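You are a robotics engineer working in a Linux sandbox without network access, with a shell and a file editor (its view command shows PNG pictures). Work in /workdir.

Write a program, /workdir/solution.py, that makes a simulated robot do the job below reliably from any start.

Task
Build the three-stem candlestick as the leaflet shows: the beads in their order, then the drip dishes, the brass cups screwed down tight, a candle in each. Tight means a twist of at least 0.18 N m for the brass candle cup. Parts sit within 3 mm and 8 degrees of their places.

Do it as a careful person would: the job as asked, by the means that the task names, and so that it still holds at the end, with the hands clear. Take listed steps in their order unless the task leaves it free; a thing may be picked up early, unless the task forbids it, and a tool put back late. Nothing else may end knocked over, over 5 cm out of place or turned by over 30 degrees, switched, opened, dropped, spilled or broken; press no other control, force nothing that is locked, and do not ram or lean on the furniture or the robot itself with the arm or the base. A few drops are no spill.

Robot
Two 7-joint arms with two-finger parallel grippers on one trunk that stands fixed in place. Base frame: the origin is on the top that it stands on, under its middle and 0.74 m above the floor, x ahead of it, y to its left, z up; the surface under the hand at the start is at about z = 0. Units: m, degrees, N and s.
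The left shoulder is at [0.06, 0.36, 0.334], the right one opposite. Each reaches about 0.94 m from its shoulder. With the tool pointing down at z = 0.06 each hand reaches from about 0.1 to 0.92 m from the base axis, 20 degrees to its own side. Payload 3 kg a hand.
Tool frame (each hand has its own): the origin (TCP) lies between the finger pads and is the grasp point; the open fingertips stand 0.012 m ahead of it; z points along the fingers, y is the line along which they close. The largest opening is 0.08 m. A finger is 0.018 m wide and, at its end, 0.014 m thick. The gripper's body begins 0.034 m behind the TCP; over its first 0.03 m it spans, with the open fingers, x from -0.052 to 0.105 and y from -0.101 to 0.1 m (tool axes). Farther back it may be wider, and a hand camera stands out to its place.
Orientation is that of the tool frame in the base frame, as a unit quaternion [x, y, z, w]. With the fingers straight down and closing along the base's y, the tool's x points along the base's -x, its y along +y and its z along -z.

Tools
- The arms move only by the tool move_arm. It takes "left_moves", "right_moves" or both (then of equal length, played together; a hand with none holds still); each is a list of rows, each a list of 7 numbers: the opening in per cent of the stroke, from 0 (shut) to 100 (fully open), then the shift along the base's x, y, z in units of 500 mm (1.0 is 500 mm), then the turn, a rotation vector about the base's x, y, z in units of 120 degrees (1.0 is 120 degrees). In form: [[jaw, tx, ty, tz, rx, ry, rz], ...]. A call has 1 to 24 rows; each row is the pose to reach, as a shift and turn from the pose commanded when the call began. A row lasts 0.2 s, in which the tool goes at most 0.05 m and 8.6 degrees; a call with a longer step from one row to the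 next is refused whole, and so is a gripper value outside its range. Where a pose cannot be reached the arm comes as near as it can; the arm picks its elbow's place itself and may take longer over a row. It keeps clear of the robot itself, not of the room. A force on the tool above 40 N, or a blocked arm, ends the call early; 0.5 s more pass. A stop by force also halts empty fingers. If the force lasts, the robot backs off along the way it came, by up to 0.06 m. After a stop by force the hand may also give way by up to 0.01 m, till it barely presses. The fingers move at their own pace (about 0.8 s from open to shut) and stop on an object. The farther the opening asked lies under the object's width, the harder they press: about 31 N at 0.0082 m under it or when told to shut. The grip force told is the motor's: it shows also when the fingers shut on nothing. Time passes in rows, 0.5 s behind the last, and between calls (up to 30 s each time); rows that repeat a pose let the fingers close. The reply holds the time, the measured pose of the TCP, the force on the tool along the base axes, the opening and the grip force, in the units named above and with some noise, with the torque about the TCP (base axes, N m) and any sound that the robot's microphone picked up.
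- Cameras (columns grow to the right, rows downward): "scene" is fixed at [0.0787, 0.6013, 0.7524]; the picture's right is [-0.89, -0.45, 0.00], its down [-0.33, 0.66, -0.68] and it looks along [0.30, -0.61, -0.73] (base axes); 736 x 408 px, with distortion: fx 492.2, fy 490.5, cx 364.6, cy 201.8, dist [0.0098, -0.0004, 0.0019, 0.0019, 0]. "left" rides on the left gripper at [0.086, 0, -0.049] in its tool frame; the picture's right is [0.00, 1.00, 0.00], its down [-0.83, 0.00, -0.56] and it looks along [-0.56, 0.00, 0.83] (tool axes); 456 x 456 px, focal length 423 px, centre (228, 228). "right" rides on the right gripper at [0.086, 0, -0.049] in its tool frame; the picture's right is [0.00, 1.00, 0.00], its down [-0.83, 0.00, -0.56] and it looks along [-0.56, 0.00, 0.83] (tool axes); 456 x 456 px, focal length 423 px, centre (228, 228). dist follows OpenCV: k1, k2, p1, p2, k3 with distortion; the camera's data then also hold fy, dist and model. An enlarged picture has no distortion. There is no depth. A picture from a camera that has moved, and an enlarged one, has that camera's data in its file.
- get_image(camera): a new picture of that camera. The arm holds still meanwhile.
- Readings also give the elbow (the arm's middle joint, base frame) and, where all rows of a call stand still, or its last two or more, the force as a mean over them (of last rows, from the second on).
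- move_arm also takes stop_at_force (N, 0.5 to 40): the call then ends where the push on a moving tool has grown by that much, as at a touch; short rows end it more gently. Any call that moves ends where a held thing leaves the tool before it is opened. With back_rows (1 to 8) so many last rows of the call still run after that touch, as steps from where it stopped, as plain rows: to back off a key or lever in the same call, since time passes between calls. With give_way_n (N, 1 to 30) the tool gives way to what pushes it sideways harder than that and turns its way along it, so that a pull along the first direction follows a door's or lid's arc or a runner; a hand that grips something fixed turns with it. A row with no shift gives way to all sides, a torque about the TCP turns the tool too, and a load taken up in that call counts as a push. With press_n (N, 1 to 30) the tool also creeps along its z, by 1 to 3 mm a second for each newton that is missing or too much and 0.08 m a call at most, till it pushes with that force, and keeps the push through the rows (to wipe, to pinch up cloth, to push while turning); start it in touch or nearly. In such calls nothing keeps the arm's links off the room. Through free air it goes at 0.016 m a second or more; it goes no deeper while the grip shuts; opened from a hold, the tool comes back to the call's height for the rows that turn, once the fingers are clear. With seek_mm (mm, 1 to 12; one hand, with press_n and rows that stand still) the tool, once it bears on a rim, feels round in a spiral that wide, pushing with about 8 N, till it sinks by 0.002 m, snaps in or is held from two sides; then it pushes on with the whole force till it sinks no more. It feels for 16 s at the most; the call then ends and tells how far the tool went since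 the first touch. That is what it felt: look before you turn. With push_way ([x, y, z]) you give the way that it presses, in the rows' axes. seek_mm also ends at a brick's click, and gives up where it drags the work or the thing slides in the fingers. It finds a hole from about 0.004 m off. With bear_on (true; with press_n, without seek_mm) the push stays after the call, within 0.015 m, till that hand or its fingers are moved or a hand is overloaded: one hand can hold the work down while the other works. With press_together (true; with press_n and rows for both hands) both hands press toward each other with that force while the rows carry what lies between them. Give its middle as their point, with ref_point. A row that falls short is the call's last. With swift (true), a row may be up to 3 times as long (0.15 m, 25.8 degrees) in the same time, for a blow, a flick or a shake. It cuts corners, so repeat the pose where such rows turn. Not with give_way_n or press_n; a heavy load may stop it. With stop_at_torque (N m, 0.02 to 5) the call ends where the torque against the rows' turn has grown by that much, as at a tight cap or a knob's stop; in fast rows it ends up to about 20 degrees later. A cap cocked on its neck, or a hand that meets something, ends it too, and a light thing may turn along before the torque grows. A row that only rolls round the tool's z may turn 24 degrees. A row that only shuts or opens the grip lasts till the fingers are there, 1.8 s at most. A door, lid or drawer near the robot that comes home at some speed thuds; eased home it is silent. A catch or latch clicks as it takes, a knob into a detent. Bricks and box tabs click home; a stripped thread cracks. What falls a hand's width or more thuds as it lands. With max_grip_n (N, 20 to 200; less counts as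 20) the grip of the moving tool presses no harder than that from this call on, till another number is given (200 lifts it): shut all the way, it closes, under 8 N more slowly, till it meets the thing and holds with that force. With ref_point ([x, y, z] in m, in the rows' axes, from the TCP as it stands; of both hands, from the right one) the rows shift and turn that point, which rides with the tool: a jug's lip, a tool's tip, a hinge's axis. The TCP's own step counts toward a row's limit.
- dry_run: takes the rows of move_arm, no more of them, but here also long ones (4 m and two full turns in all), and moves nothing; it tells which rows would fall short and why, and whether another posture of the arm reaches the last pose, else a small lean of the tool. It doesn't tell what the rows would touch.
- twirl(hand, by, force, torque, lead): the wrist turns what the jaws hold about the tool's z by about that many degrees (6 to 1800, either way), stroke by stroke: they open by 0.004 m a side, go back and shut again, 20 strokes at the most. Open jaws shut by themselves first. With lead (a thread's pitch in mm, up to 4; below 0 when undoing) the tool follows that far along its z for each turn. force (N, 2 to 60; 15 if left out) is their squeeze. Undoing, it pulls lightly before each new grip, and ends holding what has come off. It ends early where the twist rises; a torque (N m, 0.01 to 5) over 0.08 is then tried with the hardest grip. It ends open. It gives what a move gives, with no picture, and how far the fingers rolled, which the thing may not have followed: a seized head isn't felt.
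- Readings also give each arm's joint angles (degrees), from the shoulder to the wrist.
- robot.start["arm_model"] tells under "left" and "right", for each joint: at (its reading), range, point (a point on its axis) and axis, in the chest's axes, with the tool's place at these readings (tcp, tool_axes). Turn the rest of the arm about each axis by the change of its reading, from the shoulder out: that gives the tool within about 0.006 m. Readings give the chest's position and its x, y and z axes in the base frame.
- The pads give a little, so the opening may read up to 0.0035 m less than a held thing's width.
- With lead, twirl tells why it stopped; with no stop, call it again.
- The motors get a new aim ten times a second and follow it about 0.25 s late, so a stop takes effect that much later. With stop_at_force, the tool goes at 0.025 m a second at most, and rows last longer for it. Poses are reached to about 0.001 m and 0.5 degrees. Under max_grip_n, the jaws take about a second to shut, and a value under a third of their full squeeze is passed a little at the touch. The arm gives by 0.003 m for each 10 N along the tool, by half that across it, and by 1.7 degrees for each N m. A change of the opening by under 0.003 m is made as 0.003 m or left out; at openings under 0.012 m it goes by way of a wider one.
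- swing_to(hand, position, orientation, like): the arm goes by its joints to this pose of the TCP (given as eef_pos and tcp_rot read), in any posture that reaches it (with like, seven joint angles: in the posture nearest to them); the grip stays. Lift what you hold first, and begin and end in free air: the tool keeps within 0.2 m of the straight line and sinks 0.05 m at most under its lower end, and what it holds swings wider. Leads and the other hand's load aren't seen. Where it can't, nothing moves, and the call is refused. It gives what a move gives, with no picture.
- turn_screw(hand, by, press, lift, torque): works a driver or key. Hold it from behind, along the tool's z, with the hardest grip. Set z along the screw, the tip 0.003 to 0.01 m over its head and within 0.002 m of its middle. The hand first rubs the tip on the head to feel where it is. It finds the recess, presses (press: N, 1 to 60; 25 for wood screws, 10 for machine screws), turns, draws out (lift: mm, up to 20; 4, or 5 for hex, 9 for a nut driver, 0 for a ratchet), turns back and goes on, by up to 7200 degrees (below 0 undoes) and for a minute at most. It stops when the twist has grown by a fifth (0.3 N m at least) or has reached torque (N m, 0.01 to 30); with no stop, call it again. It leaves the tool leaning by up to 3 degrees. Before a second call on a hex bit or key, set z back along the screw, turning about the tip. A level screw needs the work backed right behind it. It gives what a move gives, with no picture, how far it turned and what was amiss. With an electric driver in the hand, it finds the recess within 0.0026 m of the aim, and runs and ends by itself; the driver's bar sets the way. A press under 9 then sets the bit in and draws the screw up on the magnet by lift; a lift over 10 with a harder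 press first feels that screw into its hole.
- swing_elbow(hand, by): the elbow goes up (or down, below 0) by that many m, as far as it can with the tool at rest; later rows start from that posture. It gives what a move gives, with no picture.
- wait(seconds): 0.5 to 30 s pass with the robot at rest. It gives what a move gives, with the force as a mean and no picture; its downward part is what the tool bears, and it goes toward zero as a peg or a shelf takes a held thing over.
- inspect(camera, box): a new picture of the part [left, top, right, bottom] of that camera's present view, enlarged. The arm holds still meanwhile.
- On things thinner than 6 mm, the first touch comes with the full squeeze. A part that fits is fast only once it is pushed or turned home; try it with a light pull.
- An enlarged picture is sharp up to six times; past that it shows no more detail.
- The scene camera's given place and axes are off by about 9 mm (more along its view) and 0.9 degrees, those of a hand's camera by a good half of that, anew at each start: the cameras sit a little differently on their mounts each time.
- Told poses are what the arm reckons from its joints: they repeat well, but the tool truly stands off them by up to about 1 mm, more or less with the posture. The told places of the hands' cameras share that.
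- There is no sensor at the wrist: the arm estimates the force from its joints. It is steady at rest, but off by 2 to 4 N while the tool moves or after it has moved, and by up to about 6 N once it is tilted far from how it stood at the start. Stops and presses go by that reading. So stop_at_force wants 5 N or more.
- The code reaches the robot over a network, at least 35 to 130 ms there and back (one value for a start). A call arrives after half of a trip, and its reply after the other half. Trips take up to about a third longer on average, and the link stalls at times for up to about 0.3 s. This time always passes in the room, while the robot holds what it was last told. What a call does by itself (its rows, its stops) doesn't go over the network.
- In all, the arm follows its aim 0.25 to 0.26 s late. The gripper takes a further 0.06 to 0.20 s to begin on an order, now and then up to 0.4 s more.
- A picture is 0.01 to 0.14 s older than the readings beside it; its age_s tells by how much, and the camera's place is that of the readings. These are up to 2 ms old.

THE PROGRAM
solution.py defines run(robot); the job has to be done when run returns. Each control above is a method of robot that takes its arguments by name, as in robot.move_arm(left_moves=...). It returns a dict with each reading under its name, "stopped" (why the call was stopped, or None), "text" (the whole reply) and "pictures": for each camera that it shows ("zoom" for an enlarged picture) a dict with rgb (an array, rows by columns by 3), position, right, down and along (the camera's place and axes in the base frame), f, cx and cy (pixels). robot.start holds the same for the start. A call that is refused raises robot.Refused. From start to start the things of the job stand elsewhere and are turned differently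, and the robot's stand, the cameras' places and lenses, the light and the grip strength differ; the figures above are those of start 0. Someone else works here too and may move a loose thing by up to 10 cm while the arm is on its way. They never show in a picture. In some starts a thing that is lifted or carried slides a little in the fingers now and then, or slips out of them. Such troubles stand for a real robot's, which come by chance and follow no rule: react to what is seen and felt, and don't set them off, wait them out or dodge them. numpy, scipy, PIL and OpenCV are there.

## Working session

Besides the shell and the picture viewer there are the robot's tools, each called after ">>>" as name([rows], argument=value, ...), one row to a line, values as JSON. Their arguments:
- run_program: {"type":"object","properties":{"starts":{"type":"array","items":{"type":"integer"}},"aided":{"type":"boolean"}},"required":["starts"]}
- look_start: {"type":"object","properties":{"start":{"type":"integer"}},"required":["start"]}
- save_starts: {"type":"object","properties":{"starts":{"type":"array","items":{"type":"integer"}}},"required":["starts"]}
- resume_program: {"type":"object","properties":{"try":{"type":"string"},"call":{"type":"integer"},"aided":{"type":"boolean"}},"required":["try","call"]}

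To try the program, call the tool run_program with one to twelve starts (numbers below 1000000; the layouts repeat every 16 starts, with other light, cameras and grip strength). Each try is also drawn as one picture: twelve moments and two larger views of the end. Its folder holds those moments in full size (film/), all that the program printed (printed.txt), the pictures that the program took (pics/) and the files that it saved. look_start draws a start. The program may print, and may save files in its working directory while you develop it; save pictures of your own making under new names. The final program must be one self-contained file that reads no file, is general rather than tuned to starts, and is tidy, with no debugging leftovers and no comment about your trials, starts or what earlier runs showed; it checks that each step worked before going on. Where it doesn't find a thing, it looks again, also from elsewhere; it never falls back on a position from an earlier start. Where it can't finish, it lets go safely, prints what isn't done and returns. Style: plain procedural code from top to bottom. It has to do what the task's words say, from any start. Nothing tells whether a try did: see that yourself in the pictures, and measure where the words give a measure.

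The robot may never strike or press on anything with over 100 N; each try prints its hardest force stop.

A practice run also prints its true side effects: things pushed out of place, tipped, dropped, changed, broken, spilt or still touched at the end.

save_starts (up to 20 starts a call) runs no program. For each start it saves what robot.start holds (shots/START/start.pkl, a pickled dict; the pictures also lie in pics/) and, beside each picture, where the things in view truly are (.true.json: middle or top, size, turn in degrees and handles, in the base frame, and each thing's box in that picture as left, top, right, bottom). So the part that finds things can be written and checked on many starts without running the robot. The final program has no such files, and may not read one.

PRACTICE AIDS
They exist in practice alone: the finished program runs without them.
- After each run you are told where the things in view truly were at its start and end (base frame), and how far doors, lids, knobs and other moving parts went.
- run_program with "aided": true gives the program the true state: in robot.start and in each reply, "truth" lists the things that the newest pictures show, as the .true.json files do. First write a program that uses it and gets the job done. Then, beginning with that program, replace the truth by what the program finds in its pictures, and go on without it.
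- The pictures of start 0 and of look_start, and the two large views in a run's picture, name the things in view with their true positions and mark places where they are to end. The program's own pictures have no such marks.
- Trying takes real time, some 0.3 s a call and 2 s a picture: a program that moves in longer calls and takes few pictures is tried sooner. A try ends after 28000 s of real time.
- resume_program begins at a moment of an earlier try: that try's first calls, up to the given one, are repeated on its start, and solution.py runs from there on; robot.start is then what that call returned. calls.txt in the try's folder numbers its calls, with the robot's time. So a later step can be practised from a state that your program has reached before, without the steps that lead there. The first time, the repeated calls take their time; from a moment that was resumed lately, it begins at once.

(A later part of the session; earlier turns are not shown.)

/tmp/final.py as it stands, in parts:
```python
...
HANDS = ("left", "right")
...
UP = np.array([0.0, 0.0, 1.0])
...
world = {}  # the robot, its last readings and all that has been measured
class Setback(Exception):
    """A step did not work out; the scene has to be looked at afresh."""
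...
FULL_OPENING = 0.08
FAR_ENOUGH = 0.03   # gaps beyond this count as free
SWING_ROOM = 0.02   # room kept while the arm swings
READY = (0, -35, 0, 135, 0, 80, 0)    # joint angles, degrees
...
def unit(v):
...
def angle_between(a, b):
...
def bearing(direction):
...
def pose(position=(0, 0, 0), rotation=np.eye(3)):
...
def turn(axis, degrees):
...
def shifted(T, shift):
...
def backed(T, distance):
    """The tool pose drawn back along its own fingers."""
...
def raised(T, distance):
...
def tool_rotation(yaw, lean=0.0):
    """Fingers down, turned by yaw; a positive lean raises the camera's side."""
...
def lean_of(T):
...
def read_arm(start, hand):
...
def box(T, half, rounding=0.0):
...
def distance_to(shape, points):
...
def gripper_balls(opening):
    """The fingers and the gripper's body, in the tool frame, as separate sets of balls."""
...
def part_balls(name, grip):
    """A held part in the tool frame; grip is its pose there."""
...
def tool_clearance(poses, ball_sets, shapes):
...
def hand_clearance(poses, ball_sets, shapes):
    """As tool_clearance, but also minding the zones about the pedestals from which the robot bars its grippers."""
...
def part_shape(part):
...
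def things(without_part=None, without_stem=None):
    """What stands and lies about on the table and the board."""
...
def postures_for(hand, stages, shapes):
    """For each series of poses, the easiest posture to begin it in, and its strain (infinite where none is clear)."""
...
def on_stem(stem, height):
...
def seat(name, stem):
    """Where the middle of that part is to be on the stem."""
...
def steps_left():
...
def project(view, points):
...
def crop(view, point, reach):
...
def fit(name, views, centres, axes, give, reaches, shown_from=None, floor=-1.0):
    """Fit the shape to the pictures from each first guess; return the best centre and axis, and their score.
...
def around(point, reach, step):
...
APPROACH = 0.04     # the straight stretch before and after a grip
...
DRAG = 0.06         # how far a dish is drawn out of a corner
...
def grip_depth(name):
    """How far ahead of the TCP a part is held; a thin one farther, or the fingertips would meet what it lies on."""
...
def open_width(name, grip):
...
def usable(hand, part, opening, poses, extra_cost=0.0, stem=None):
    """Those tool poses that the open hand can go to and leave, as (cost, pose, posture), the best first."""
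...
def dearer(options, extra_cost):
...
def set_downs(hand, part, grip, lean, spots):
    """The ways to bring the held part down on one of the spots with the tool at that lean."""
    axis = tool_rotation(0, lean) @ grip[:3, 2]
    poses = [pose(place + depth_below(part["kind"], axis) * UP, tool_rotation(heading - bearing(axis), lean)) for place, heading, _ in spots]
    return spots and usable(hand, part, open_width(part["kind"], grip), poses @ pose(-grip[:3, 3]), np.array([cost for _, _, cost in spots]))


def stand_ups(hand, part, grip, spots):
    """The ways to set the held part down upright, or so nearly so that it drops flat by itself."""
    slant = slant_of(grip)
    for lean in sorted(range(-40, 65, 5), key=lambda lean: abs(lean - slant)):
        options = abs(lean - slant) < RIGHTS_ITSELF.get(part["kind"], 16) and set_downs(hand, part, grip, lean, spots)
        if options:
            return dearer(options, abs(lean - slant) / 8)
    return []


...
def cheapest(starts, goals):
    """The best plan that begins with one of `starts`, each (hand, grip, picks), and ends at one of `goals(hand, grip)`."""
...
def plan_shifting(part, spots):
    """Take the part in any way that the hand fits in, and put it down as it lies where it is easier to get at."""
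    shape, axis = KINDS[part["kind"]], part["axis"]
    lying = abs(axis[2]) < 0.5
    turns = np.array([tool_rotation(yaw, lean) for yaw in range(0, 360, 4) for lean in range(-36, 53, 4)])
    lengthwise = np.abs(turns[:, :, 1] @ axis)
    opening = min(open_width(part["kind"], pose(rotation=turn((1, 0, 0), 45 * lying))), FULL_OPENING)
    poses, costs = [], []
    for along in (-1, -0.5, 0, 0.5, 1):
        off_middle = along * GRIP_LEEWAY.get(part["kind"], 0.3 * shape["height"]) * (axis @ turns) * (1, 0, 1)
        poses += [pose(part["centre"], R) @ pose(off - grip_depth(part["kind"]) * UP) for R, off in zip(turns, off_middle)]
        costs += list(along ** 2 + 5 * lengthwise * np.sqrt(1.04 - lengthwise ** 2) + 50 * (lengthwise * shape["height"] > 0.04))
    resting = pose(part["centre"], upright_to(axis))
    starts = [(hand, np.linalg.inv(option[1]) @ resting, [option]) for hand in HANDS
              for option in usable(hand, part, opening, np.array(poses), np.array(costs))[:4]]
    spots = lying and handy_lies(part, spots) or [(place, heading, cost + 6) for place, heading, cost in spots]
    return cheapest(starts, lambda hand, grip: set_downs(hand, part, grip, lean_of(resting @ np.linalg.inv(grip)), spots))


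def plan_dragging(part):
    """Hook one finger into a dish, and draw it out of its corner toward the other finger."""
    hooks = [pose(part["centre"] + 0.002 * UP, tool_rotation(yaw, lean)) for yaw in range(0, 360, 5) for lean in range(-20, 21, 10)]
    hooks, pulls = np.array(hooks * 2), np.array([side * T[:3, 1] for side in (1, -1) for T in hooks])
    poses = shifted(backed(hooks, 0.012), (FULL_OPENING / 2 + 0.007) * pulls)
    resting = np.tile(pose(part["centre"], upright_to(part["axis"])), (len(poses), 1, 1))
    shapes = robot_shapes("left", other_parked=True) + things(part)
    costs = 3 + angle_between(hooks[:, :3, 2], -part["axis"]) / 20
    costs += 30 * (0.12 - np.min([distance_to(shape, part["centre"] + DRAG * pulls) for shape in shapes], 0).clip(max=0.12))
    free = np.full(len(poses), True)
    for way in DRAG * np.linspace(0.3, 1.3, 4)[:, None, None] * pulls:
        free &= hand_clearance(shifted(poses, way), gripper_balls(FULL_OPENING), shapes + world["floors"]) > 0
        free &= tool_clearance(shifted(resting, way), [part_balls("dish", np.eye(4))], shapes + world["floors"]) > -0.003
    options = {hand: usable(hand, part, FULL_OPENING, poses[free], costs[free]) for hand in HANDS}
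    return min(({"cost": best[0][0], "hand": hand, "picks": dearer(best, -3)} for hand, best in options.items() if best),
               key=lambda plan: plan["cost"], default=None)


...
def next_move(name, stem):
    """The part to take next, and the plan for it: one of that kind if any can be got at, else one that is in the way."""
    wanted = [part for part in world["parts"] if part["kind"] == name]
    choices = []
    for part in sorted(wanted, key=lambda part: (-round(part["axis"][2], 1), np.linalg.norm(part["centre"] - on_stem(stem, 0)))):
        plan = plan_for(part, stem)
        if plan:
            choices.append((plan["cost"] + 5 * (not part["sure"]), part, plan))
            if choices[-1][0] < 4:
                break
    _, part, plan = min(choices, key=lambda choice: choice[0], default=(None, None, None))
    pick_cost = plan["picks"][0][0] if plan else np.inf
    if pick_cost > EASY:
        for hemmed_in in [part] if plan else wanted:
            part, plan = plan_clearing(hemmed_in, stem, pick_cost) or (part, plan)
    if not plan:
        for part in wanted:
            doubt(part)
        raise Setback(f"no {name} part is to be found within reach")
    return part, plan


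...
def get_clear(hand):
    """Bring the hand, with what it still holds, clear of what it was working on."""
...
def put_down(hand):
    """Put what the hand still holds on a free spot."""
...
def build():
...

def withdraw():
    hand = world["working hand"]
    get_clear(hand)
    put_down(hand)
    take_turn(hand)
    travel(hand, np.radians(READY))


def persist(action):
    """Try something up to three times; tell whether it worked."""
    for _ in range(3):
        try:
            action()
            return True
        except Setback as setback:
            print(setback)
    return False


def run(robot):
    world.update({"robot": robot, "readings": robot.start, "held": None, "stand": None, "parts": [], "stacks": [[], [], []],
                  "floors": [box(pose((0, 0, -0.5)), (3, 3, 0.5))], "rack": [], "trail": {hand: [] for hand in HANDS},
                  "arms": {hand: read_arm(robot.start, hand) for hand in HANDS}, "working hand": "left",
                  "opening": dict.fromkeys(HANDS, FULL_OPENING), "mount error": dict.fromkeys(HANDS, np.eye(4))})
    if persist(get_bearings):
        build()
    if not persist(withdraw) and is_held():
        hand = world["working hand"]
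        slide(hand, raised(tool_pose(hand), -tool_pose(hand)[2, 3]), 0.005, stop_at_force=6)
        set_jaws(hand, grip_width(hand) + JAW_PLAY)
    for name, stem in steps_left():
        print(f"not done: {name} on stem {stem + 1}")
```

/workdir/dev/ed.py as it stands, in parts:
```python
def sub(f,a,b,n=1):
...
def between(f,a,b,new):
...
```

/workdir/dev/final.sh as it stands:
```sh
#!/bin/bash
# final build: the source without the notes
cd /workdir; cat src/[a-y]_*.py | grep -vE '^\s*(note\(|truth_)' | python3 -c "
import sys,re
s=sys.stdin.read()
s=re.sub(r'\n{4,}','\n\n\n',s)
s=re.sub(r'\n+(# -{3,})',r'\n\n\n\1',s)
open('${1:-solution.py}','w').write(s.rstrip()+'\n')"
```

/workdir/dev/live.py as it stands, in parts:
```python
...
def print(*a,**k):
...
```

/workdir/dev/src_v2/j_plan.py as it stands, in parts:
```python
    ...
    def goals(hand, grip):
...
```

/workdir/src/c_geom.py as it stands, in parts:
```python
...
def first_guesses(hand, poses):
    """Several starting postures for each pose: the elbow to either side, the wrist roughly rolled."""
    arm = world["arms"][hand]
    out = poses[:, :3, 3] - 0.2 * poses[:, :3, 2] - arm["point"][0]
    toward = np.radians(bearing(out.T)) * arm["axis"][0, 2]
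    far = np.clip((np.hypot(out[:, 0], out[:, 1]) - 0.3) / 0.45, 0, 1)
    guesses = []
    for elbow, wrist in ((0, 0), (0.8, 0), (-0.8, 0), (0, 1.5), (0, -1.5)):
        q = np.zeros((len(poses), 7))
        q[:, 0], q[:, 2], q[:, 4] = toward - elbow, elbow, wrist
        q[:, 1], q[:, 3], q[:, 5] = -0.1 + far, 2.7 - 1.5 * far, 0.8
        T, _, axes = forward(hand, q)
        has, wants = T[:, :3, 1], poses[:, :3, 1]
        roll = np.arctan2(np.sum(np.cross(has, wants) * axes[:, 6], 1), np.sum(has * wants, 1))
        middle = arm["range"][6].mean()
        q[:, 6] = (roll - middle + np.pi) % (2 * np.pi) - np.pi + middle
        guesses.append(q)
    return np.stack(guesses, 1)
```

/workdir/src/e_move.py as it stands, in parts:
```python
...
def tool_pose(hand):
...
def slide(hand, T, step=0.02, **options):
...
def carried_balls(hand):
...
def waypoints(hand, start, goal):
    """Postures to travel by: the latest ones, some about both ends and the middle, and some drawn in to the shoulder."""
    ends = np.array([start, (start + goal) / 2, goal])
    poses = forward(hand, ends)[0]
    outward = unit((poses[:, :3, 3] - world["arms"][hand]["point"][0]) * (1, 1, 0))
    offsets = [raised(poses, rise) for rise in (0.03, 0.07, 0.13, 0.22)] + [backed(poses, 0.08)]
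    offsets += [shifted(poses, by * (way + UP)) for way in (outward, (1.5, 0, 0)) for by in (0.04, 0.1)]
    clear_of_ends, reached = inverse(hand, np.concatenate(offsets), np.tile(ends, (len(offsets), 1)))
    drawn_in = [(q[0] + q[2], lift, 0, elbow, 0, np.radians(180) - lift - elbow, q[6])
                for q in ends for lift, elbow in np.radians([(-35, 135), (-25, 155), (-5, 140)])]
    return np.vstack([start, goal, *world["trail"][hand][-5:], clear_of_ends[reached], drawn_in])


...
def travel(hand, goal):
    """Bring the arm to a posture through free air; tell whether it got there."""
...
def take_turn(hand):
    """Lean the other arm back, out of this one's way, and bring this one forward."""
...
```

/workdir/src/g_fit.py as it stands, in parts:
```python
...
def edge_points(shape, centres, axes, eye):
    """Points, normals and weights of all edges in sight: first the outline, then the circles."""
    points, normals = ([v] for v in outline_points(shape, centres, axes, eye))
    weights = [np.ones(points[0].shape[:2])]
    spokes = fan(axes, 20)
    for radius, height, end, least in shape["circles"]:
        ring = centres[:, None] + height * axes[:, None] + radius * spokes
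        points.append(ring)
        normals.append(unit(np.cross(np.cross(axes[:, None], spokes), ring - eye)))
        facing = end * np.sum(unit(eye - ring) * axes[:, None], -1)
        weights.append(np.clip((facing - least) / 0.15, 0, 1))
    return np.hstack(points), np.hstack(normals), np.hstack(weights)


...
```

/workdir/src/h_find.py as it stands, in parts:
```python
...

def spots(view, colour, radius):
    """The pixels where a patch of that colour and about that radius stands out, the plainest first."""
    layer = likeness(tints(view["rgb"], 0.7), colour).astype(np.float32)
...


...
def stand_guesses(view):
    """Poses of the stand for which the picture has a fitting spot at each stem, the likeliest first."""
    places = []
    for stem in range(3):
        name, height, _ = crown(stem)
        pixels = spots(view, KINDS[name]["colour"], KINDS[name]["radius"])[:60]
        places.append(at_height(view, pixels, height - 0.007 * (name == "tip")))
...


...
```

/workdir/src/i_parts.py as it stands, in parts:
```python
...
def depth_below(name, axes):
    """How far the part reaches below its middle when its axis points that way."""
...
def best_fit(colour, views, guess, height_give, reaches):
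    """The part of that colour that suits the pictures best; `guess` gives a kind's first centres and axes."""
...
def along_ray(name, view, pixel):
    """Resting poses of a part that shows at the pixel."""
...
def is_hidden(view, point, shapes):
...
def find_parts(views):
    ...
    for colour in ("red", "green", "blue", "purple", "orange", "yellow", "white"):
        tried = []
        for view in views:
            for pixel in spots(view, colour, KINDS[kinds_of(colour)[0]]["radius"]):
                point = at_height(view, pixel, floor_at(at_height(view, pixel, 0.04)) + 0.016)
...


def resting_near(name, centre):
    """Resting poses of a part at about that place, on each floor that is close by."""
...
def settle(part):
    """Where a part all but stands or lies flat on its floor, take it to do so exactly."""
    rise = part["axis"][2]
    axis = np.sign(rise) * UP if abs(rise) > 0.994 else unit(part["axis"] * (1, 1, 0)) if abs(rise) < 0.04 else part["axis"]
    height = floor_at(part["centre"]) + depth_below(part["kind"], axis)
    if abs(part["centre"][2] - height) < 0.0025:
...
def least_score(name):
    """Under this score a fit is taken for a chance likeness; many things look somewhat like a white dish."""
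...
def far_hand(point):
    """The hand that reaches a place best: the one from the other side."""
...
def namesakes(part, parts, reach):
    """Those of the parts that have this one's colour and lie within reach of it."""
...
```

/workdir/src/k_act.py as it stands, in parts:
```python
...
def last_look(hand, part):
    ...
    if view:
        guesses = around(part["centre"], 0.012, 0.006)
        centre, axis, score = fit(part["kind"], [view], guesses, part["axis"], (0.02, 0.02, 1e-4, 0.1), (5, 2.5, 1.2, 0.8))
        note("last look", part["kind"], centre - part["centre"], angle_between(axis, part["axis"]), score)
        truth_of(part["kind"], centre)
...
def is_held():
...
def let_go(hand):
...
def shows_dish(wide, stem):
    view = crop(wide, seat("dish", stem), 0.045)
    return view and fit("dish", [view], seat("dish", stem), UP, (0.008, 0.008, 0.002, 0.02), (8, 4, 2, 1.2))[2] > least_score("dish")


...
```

```bash
cd /workdir && awk 'length>120 && !/^ *(note\(|truth_)/ {print FILENAME":"FNR": "$0}' src/*.py
```

```text
src/e_move.py:85:     """Postures to travel by: the latest ones, some about both ends and the middle, and some drawn in to the shoulder."""
src/e_move.py:101:     seconds = 0.8 + np.degrees(np.abs(nodes[:, None] - nodes)).max(2) / 42 + 4 * np.linalg.norm(places[:, None] - places, axis=2)
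src/f_view.py:70:     return region and {**view, "rgb": view["rgb"][region[1]:region[3], region[0]:region[2]], "middle": view["middle"] - region[:2]}
src/g_fit.py:76:     probes = (pixels.astype(np.float32)[..., None, :] + steps[:, None] * stride[..., None, :]).reshape(len(points), -1, 2)
src/g_fit.py:77:     seen = cv2.remap(layers, probes, None, cv2.INTER_LINEAR, borderMode=cv2.BORDER_REPLICATE).reshape(*points.shape[:2], 13, 4)
src/h_find.py:121:         layers = [cv2.remap(tint, project(view, grid + z * UP).astype(np.float32), None, cv2.INTER_LINEAR) for z in heights]
src/h_find.py:128:     """The pose, at one of the allowed points, for which the layer is highest just within an outline and lowest just without."""
src/h_find.py:146:     """The leaning leaflet, the rag beside the board, and bounds that keep the arms off the walls and what hangs there."""
src/h_find.py:147:     return [box(leaflet @ pose(rotation=turn((0, 1, 0), 30)) @ pose((0.05, 0, 0.155)), (0.05, leaflet_half_width, 0.16)),
src/i_parts.py:73:                 crops = [crop(other, point, 0.09 if colour == "red" else 0.05) for other in views if not is_hidden(other, point, screens)]
src/i_parts.py:74:                 part = best_fit(colour, [c for c in crops if c], lambda name: along_ray(name, view, pixel), 0.001, (8, 4, 2))
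src/i_parts.py:78:     return [part for i, part in enumerate(parts) if all(distance_to(part_shape(p), part["centre"]) > 0.003 for p in parts[:i])]
src/i_parts.py:110:     axis = np.sign(rise) * UP if abs(rise) > 0.994 else unit(part["axis"] * (1, 1, 0)) if abs(rise) < 0.04 else part["axis"]
src/i_parts.py:125:     part = best_fit(colour, views, lambda name: resting_near(name, centre), 0.012 if spread > 25 else 0.001, (8, 4, 2, 1.2, 0.8))
src/i_parts.py:167:         places += [(0.3, 0.5), (0.55, 0.38), (0.27, 0.1), (0.05, 0.13), (0.05, -0.13), (0.27, -0.1), (0.55, -0.36), (0.3, -0.48)]
src/i_parts.py:195:     world["parts"] = [next((old for old in namesakes(part, known, 0.007) if old["sure"] or old["tried"]), part) for part in found]
src/i_parts.py:196:     world["parts"] += [{**old, "score": 0, "sure": False, "tried": []} for old in known if not namesakes(old, found, 0.007)]
src/i_parts.py:213:                 due = (faint_too or part["score"] > least_score(part["kind"])) and (any_side or far_hand(part["centre"]) == hand)
src/j_plan.py:49:         count += (np.linalg.norm((poses - T)[:, :3, 3], axis=1) < 0.02) & (np.abs(poses - T)[:, :3, :3].max((1, 2)) < 0.4)
src/j_plan.py:79:     q, strains = postures_for(hand, [way(poses[keep], APPROACH) for way in ways] + [poses[keep]], shapes + world["floors"])
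src/j_plan.py:135:     poses = [pose(place + depth_below(part["kind"], axis) * UP, tool_rotation(heading - bearing(axis), lean)) for place, heading, _ in spots]
src/j_plan.py:136:     return spots and usable(hand, part, open_width(part["kind"], grip), poses @ pose(-grip[:3, 3]), np.array([cost for _, _, cost in spots]))
src/j_plan.py:162:     """The best plan that begins with one of `starts`, each (hand, grip, picks), and ends at one of `goals(hand, grip)`."""
src/j_plan.py:163:     starts = [(hand, grip, dearer(options, 0.7 * (hand != world["working hand"]))) for hand, grip, options in starts if options]
src/j_plan.py:206:         poses += [pose(part["centre"], R) @ pose(off - grip_depth(part["kind"]) * UP) for R, off in zip(turns, off_middle)]
src/j_plan.py:207:         costs += list(along ** 2 + 5 * lengthwise * np.sqrt(1.04 - lengthwise ** 2) + 50 * (lengthwise * shape["height"] > 0.04))
src/j_plan.py:212:     return cheapest(starts, lambda hand, grip: set_downs(hand, part, grip, lean_of(resting @ np.linalg.inv(grip)), spots))
src/j_plan.py:217:     hooks = [pose(part["centre"] + 0.002 * UP, tool_rotation(yaw, lean)) for yaw in range(0, 360, 5) for lean in range(-20, 21, 10)]
src/j_plan.py:223:     costs += 30 * (0.12 - np.min([distance_to(shape, part["centre"] + DRAG * pulls) for shape in shapes], 0).clip(max=0.12))
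src/j_plan.py:227:         free &= tool_clearance(shifted(resting, way), [part_balls("dish", np.eye(4))], shapes + world["floors"]) > -0.003
src/j_plan.py:229:     return min(({"cost": best[0][0], "hand": hand, "picks": dearer(best, -3)} for hand, best in options.items() if best),
src/j_plan.py:240:     return min((plan for plan in plans if plan), key=lambda plan: plan["cost"] + 2 * (plan is not standing), default=None)
src/j_plan.py:260:     T, balls = alone["picks"][0][1], gripper_balls(open_width(part["kind"], alone["grip"]) if "grip" in alone else FULL_OPENING)
src/j_plan.py:262:     gaps = [FAR_ENOUGH if other is part else tool_clearance(way_in, balls, [part_shape(other)]).min() for other in parts]
src/k_act.py:32:         centre, axis, score = fit(part["kind"], [view], guesses, part["axis"], (0.02, 0.02, 1e-4, 0.1), (5, 2.5, 1.2, 0.8))
src/k_act.py:122:     return view and fit("dish", [view], seat("dish", stem), UP, (0.008, 0.008, 0.002, 0.02), (8, 4, 2, 1.2))[2] > least_score("dish")
src/k_act.py:228:             if score > least_score(name) + 0.15 and np.linalg.norm((centre - place)[:2]) < 0.008 and angle_between(axis, UP) < 7:
src/l_job.py:26:     """The part to take next, and the plan for it: one of that kind if any can be got at, else one that is in the way."""
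src/l_job.py:29:     for part in sorted(wanted, key=lambda part: (-round(part["axis"][2], 1), np.linalg.norm(part["centre"] - on_stem(stem, 0)))):
src/l_job.py:72:     if tool_clearance(tool_pose(hand)[None], carried_balls(hand), world["floors"] + things(held and held["part"]))[0] < SWING_ROOM:
src/l_job.py:174:     world.update({"robot": robot, "readings": robot.start, "held": None, "stand": None, "parts": [], "stacks": [[], [], []],
```

```bash
cd /workdir && cp -r src dev/src_v4 && python3 - <<'E'
exec(open('dev/ed.py').read())
sub('e_move.py','"""Postures to travel by: the latest ones, some about both ends and the middle, and some drawn in to the shoulder."""','"""Postures to travel by: the latest ones, some about the ends and the middle, some drawn in to the shoulder."""')
sub('e_move.py','''    seconds = 0.8 + np.degrees(np.abs(nodes[:, None] - nodes)).max(2) / 42 + 4 * np.linalg.norm(places[:, None] - places, axis=2)
''','''    seconds = 0.8 + np.degrees(np.abs(nodes[:, None] - nodes)).max(2) / 42
    seconds += 4 * np.linalg.norm(places[:, None] - places, axis=2)
''')
sub('f_view.py','''    return region and {**view, "rgb": view["rgb"][region[1]:region[3], region[0]:region[2]], "middle": view["middle"] - region[:2]}
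''','''    if region is None:
        return None
    left, top, right, bottom = region
    return {**view, "rgb": view["rgb"][top:bottom, left:right], "middle": view["middle"] - (left, top)}
''')
sub('g_fit.py','''    probes = (pixels.astype(np.float32)[..., None, :] + steps[:, None] * stride[..., None, :]).reshape(len(points), -1, 2)
    seen = cv2.remap(layers, probes, None, cv2.INTER_LINEAR, borderMode=cv2.BORDER_REPLICATE).reshape(*points.shape[:2], 13, 4)
''','''    probes = pixels.astype(np.float32)[..., None, :] + steps[:, None] * stride[..., None, :]
    seen = cv2.remap(layers, probes.reshape(len(points), -1, 2), None, cv2.INTER_LINEAR,
                     borderMode=cv2.BORDER_REPLICATE).reshape(*probes.shape[:3], 4)
''')
sub('h_find.py','''        layers = [cv2.remap(tint, project(view, grid + z * UP).astype(np.float32), None, cv2.INTER_LINEAR) for z in heights]
''','''        layers = [cv2.remap(tint, project(view, grid + z * UP).astype(np.float32), None, cv2.INTER_LINEAR)
                  for z in heights]
''')
sub('h_find.py','"""The pose, at one of the allowed points, for which the layer is highest just within an outline and lowest just without."""','"""The pose, at an allowed point, for which the layer is highest just within an outline and lowest just without."""')
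sub('h_find.py','''    """The leaning leaflet, the rag beside the board, and bounds that keep the arms off the walls and what hangs there."""
    return [box(leaflet @ pose(rotation=turn((0, 1, 0), 30)) @ pose((0.05, 0, 0.155)), (0.05, leaflet_half_width, 0.16)),
''','''    """The leaning leaflet, the rag beside the board, and bounds that keep the arms off the walls and their fittings."""
    sheet = leaflet @ pose(rotation=turn((0, 1, 0), 30)) @ pose((0.05, 0, 0.155))
    return [box(sheet, (0.05, leaflet_half_width, 0.16)),
''')
sub('i_parts.py','''                crops = [crop(other, point, 0.09 if colour == "red" else 0.05) for other in views if not is_hidden(other, point, screens)]
                part = best_fit(colour, [c for c in crops if c], lambda name: along_ray(name, view, pixel), 0.001, (8, 4, 2))
''','''                crops = [crop(other, point, reach) for other in views if not is_hidden(other, point, screens)]
                crops = [other for other in crops if other]
                part = best_fit(colour, crops, lambda name: along_ray(name, view, pixel), 0.001, (8, 4, 2))
''')
sub('i_parts.py','''        tried = []
        for view in views:''','''        tried, reach = [], 0.09 if colour == "red" else 0.05
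        for view in views:''')
sub('i_parts.py','''    return [part for i, part in enumerate(parts) if all(distance_to(part_shape(p), part["centre"]) > 0.003 for p in parts[:i])]
''','''    return [part for i, part in enumerate(parts)
            if all(distance_to(part_shape(better), part["centre"]) > 0.003 for better in parts[:i])]
''')
sub('i_parts.py','''    rise = part["axis"][2]
    axis = np.sign(rise) * UP if abs(rise) > 0.994 else unit(part["axis"] * (1, 1, 0)) if abs(rise) < 0.04 else part["axis"]
''','''    axis = part["axis"]
    if abs(axis[2]) > 0.994:
        axis = np.sign(axis[2]) * UP
    elif abs(axis[2]) < 0.04:
        axis = unit(axis * (1, 1, 0))
''')
sub('i_parts.py','''    part = best_fit(colour, views, lambda name: resting_near(name, centre), 0.012 if spread > 25 else 0.001, (8, 4, 2, 1.2, 0.8))
''','''    height_give = 0.012 if spread > 25 else 0.001
    part = best_fit(colour, views, lambda name: resting_near(name, centre), height_give, (8, 4, 2, 1.2, 0.8))
''')
sub('i_parts.py','''(0.05, 0.13), (0.05, -0.13), (0.27, -0.1), (0.55, -0.36), (0.3, -0.48)]''','''(0.05, 0.13),
                   (0.05, -0.13), (0.27, -0.1), (0.55, -0.36), (0.3, -0.48)]''')
sub('i_parts.py','''    world["parts"] = [next((old for old in namesakes(part, known, 0.007) if old["sure"] or old["tried"]), part) for part in found]
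    world["parts"] += [{**old, "score": 0, "sure": False, "tried": []} for old in known if not namesakes(old, found, 0.007)]
''','''    studied = [part for part in known if part["sure"] or part["tried"]]
    missed = [part for part in known if not namesakes(part, found, 0.007)]
    world["parts"] = [next(iter(namesakes(part, studied, 0.007)), part) for part in found]
    world["parts"] += [{**part, "score": 0, "sure": False, "tried": []} for part in missed]
''')
sub('i_parts.py','''                due = (faint_too or part["score"] > least_score(part["kind"])) and (any_side or far_hand(part["centre"]) == hand)
''','''                plain = part["score"] > least_score(part["kind"])
                due = (faint_too or plain) and (any_side or far_hand(part["centre"]) == hand)
''')
sub('j_plan.py','''        count += (np.linalg.norm((poses - T)[:, :3, 3], axis=1) < 0.02) & (np.abs(poses - T)[:, :3, :3].max((1, 2)) < 0.4)
''','''        apart = np.abs(poses - T)
        count += (np.linalg.norm(apart[:, :3, 3], axis=1) < 0.02) & (apart[:, :3, :3].max((1, 2)) < 0.4)
''')
sub('j_plan.py','''    q, strains = postures_for(hand, [way(poses[keep], APPROACH) for way in ways] + [poses[keep]], shapes + world["floors"])
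''','''    stages = [way(poses[keep], APPROACH) for way in ways] + [poses[keep]]
    q, strains = postures_for(hand, stages, shapes + world["floors"])
''')
between('j_plan.py','''    axis = tool_rotation(0, lean) @ grip[:3, 2]''','def stand_ups','''    if not spots:
        return []
    axis = tool_rotation(0, lean) @ grip[:3, 2]
    middle = depth_below(part["kind"], axis) * UP
    poses = [pose(place + middle, tool_rotation(heading - bearing(axis), lean)) for place, heading, _ in spots]
    costs = np.array([cost for _, _, cost in spots])
    return usable(hand, part, open_width(part["kind"], grip), poses @ pose(-grip[:3, 3]), costs)


''')
sub('j_plan.py','"""The best plan that begins with one of `starts`, each (hand, grip, picks), and ends at one of `goals(hand, grip)`."""','"""The best plan that begins with one of `starts`, each (hand, grip, picks), and ends at `goals(hand, grip)`."""')
sub('j_plan.py','''!= world["working hand"]))) for hand, grip, options in starts if options]''','''!= world["working hand"])))
              for hand, grip, options in starts if options]''')
sub('j_plan.py','''    poses, costs = [], []
    for along in''','''    askew = 5 * lengthwise * np.sqrt(1.04 - lengthwise ** 2) + 50 * (lengthwise * shape["height"] > 0.04)
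    poses, costs, depth = [], [], grip_depth(part["kind"])
    for along in''')
sub('j_plan.py','pose(off - grip_depth(part["kind"]) * UP)','pose(off - depth * UP)')
sub('j_plan.py','''list(along ** 2 + 5 * lengthwise * np.sqrt(1.04 - lengthwise ** 2) + 50 * (lengthwise * shape["height"] > 0.04))''','list(along ** 2 + askew)')
sub('j_plan.py','''    return cheapest(starts, lambda hand, grip: set_downs(hand, part, grip, lean_of(resting @ np.linalg.inv(grip)), spots))
''','''    return cheapest(starts,
                    lambda hand, grip: set_downs(hand, part, grip, lean_of(resting @ np.linalg.inv(grip)), spots))
''')
sub('j_plan.py','''tool_rotation(yaw, lean)) for yaw in range(0, 360, 5) for lean in range(-20, 21, 10)]''','''tool_rotation(yaw, lean))
             for yaw in range(0, 360, 5) for lean in range(-20, 21, 10)]''')
between('j_plan.py','''    costs = 3 + angle_between(hooks''','''    options = {hand: usable(hand, part, FULL_OPENING''','''    room = np.min([distance_to(shape, part["centre"] + DRAG * pulls) for shape in shapes], 0).clip(max=0.12)
    costs = 3 + angle_between(hooks[:, :3, 2], -part["axis"]) / 20 + 30 * (0.12 - room)
    free, shapes = np.full(len(poses), True), shapes + world["floors"]
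    for way in DRAG * np.linspace(0.3, 1.3, 4)[:, None, None] * pulls:
        free &= hand_clearance(shifted(poses, way), gripper_balls(FULL_OPENING), shapes) > 0
        free &= tool_clearance(shifted(resting, way), [part_balls("dish", np.eye(4))], shapes) > -0.003
''')
sub('j_plan.py','''    return min(({"cost": best[0][0], "hand": hand, "picks": dearer(best, -3)} for hand, best in options.items() if best),
               key=lambda plan: plan["cost"], default=None)
''','''    plans = [{"cost": best[0][0], "hand": hand, "picks": dearer(best, -3)} for hand, best in options.items() if best]
    return min(plans, key=lambda plan: plan["cost"], default=None)
''')
sub('j_plan.py','return min((plan for plan in plans if plan), key','return min(filter(None, plans), key')
sub('j_plan.py','''    T, balls = alone["picks"][0][1], gripper_balls(open_width(part["kind"], alone["grip"]) if "grip" in alone else FULL_OPENING)
    way_in = np.array([backed(T, distance) for distance in (0, APPROACH / 2, APPROACH)])
    gaps = [FAR_ENOUGH if other is part else tool_clearance(way_in, balls, [part_shape(other)]).min() for other in parts]
''','''    balls = gripper_balls(open_width(part["kind"], alone["grip"]) if "grip" in alone else FULL_OPENING)
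    way_in = np.array([backed(alone["picks"][0][1], distance) for distance in (0, APPROACH / 2, APPROACH)])
    gaps = [FAR_ENOUGH if other is part else tool_clearance(way_in, balls, [part_shape(other)]).min()
            for other in parts]
''')
sub('k_act.py','''        guesses = around(part["centre"], 0.012, 0.006)
        centre, axis, score = fit(part["kind"], [view], guesses, part["axis"], (0.02, 0.02, 1e-4, 0.1), (5, 2.5, 1.2, 0.8))
''','''        guesses, give = around(part["centre"], 0.012, 0.006), (0.02, 0.02, 1e-4, 0.1)
        centre, axis, score = fit(part["kind"], [view], guesses, part["axis"], give, (5, 2.5, 1.2, 0.8))
''')
sub('k_act.py','''    view = crop(wide, seat("dish", stem), 0.045)
    return view and fit("dish", [view], seat("dish", stem), UP, (0.008, 0.008, 0.002, 0.02), (8, 4, 2, 1.2))[2] > least_score("dish")
''','''    place, give = seat("dish", stem), (0.008, 0.008, 0.002, 0.02)
    view = crop(wide, place, 0.045)
    return view and fit("dish", [view], place, UP, give, (8, 4, 2, 1.2))[2] > least_score("dish")
''')
sub('k_act.py','''            if score > least_score(name) + 0.15 and np.linalg.norm((centre - place)[:2]) < 0.008 and angle_between(axis, UP) < 7:
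''','''            in_line = np.linalg.norm((centre - place)[:2]) < 0.008 and angle_between(axis, UP) < 7
            if in_line and score > least_score(name) + 0.15:
''')
sub('l_job.py','"""The part to take next, and the plan for it: one of that kind if any can be got at, else one that is in the way."""','"""The part to take next, and its plan: one of that kind if any can be got at, else one that is in the way."""')
sub('l_job.py','''    choices = []
    for part in sorted(wanted, key=lambda part: (-round(part["axis"][2], 1), np.linalg.norm(part["centre"] - on_stem(stem, 0)))):
''','''    wanted.sort(key=lambda part: (-round(part["axis"][2], 1), np.linalg.norm(part["centre"] - on_stem(stem, 0))))
    choices = []
    for part in wanted:
''')
sub('l_job.py','''    if tool_clearance(tool_pose(hand)[None], carried_balls(hand), world["floors"] + things(held and held["part"]))[0] < SWING_ROOM:
''','''    shapes = world["floors"] + things(held and held["part"])
    if tool_clearance(tool_pose(hand)[None], carried_balls(hand), shapes)[0] < SWING_ROOM:
''')
between('l_job.py','def withdraw',None,'''def withdraw():
    """Put down whatever is still held, and leave both hands well clear of the work."""
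    hand = world["working hand"]
    get_clear(hand)
    put_down(hand)
    take_turn(hand)
    if not travel(hand, np.radians(READY)):
        raise Setback(f"the {hand} arm found no way")


def let_go_here():
    """Lower the held part straight down until it bears, and leave it there."""
    hand = world["working hand"]
    slide(hand, raised(tool_pose(hand), -tool_pose(hand)[2, 3]), 0.005, stop_at_force=6)
    let_go(hand)


def persist(action):
    """Try something up to three times; tell whether it worked."""
    for _ in range(3):
        try:
            action()
            return True
        except Setback as setback:
            print(setback)
    return False


def run(robot):
    world.update({
        "robot": robot, "readings": robot.start, "arms": {hand: read_arm(robot.start, hand) for hand in HANDS},
        "working hand": "left", "held": None, "opening": dict.fromkeys(HANDS, FULL_OPENING),
        "trail": {hand: [] for hand in HANDS}, "mount error": dict.fromkeys(HANDS, np.eye(4)),
        "floors": [box(pose((0, 0, -0.5)), (3, 3, 0.5))], "rack": [], "stand": None, "stacks": [[], [], []], "parts": [],
    })
    if persist(get_bearings):
        build()
    if not persist(withdraw) and is_held():
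        persist(let_go_here)
    for name, stem in steps_left():
        print(f"not done: {name} on stem {stem + 1}")
''')
sub('l_job.py','''"rack": [], "stand": None, "stacks": [[], [], []], "parts": [],
''','''"rack": [], "parts": [],
        "stand": None, "stacks": [[], [], []],
''')
E
dev/final.sh /tmp/final.py; awk 'length>120' /tmp/final.py; cat > /tmp/lint.py <<'E'
import ast,sys,builtins
src=open(sys.argv[1]).read(); t=ast.parse(src)
top={n.name for n in t.body if isinstance(n,(ast.FunctionDef,ast.ClassDef))}
for n in t.body:
    if isinstance(n,ast.Assign):
        for x in ast.walk(n.targets[0]):
            if isinstance(x,ast.Name): top.add(x.id)
    if isinstance(n,(ast.Import,ast.ImportFrom)):
        for a in n.names: top.add(a.asname or a.name)
loads={x.id for x in ast.walk(t) if isinstance(x,ast.Name) and isinstance(x.ctx,ast.Load)}
print('unused top',top-loads)
for f in t.body:
    if isinstance(f,ast.FunctionDef):
        st={x.id for x in ast.walk(f) if isinstance(x,ast.Name) and isinstance(x.ctx,ast.Store)}|{x.arg for x in ast.walk(f) if isinstance(x,ast.arg)}|{x.name for x in ast.walk(f) if isinstance(x,(ast.FunctionDef,ast.ExceptHandler)) and x is not f and x.name}
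        ld={x.id for x in ast.walk(f) if isinstance(x,ast.Name) and isinstance(x.ctx,ast.Load)}
        if st-ld-{'_'}: print(f.name,'unused',st-ld-{'_'})
        if ld-st-top-set(dir(builtins)): print(f.name,'undefined',ld-st-top-set(dir(builtins)))
        if st&top: print(f.name,'shadows',st&top)
E
python3 /tmp/lint.py /tmp/final.py
```

```text
unused top {'run'}
first_guesses shadows {'roll'}
waypoints shadows {'lift'}
edge_points shadows {'facing'}
set_downs shadows {'spots'}
stand_ups shadows {'spots'}
handy_lies shadows {'spots'}
plan_standing shadows {'spots'}
plan_laying shadows {'spots'}
plan_shifting shadows {'spots'}
plan_moving shadows {'spots'}
plan_clearing shadows {'spots'}
put_down shadows {'spots'}
```

```bash
cd /workdir && python3 - <<'E'
exec(open('dev/ed.py').read())
sub('h_find.py','def spots(view','def patches(view')
sub('h_find.py','pixels = spots(view','pixels = patches(view')
sub('i_parts.py','in spots(view, colour','in patches(view, colour')
sub('g_fit.py','''        facing = end * np.sum''','''        head_on = end * np.sum''')
sub('g_fit.py','np.clip((facing - least)','np.clip((head_on - least)')
sub('c_geom.py','        roll = np.arctan2','        twist = np.arctan2')
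sub('c_geom.py','(roll - middle','(twist - middle')
sub('e_move.py','''(q[0] + q[2], lift, 0, elbow, 0, np.radians(180) - lift - elbow, q[6])''','''(q[0] + q[2], shoulder, 0, elbow, 0, np.radians(180) - shoulder - elbow, q[6])''')
sub('e_move.py','for q in ends for lift, elbow in','for q in ends for shoulder, elbow in')
sub('h_find.py','has a fitting spot at each stem','has a fitting patch at each stem')
E
dev/final.sh; python3 /tmp/lint.py solution.py; awk 'length>120' solution.py; wc solution.py; sed -n 1,50p solution.py
```

```text
unused top {'run'}
 1966 11658 91840 solution.py
"""Build the three-stem candlestick: beads, drip dishes, screwed-on cups, candles.

The hand cameras are calibrated and the table is surveyed.  Every part is then
measured by fitting its shape to enlarged pictures, stood upright if need be,
put on its stem and checked.  Lengths are in metres; poses are 4 x 4 matrices
in the base frame.
"""
import heapq

import cv2
import numpy as np
from scipy.optimize import least_squares
from scipy.spatial.transform import Rotation

HANDS = ("left", "right")
OTHER = {"left": "right", "right": "left"}
UP = np.array([0.0, 0.0, 1.0])
MM = 0.001

world = {}  # the robot, its last readings and all that has been measured


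class Setback(Exception):
    """A step did not work out; the scene has to be looked at afresh."""


class Refusal(Setback):
    """The robot would not carry out a call."""


FULL_OPENING = 0.08
FAR_ENOUGH = 0.03   # gaps beyond this count as free
SWING_ROOM = 0.02   # room kept while the arm swings
READY = (0, -35, 0, 135, 0, 80, 0)    # joint angles, degrees
PARKED = (0, -80, 0, 120, 0, 80, 0)
CAMERA_MOUNT = np.array([[0, -0.829, -0.5592, 0.086], [1, 0, 0, 0], [0, -0.5592, 0.829, -0.049], [0, 0, 0, 1]])

BOARD_HALF = (0.14, 0.32, 0.012)
LEAFLET_HALF_WIDTH = 0.21
STAND_HALF = (0.04, 0.118, 0.042)
TIPS = np.array([(0, -0.09, 0.122), (0, 0, 0.14), (0, 0.09, 0.122)])  # the stems' tops, from the stand's middle
RACK_HALF = (0.021, 0.025, 0.028)  # the candles' rack, round each candle
PITCH = 0.00125     # of the stems' thread
THREAD_LENGTH = 0.005
SEATED = 0.0025     # a part is home within this of its seat
HANDLING_GRIP = 25  # N
TIGHT = 0.25        # N m, with a margin over what is asked
MOST_MOVES, MOST_SETBACKS = 24, 8  # in one step
MOST_REPEATS = 8    # of steps that have come undone
```

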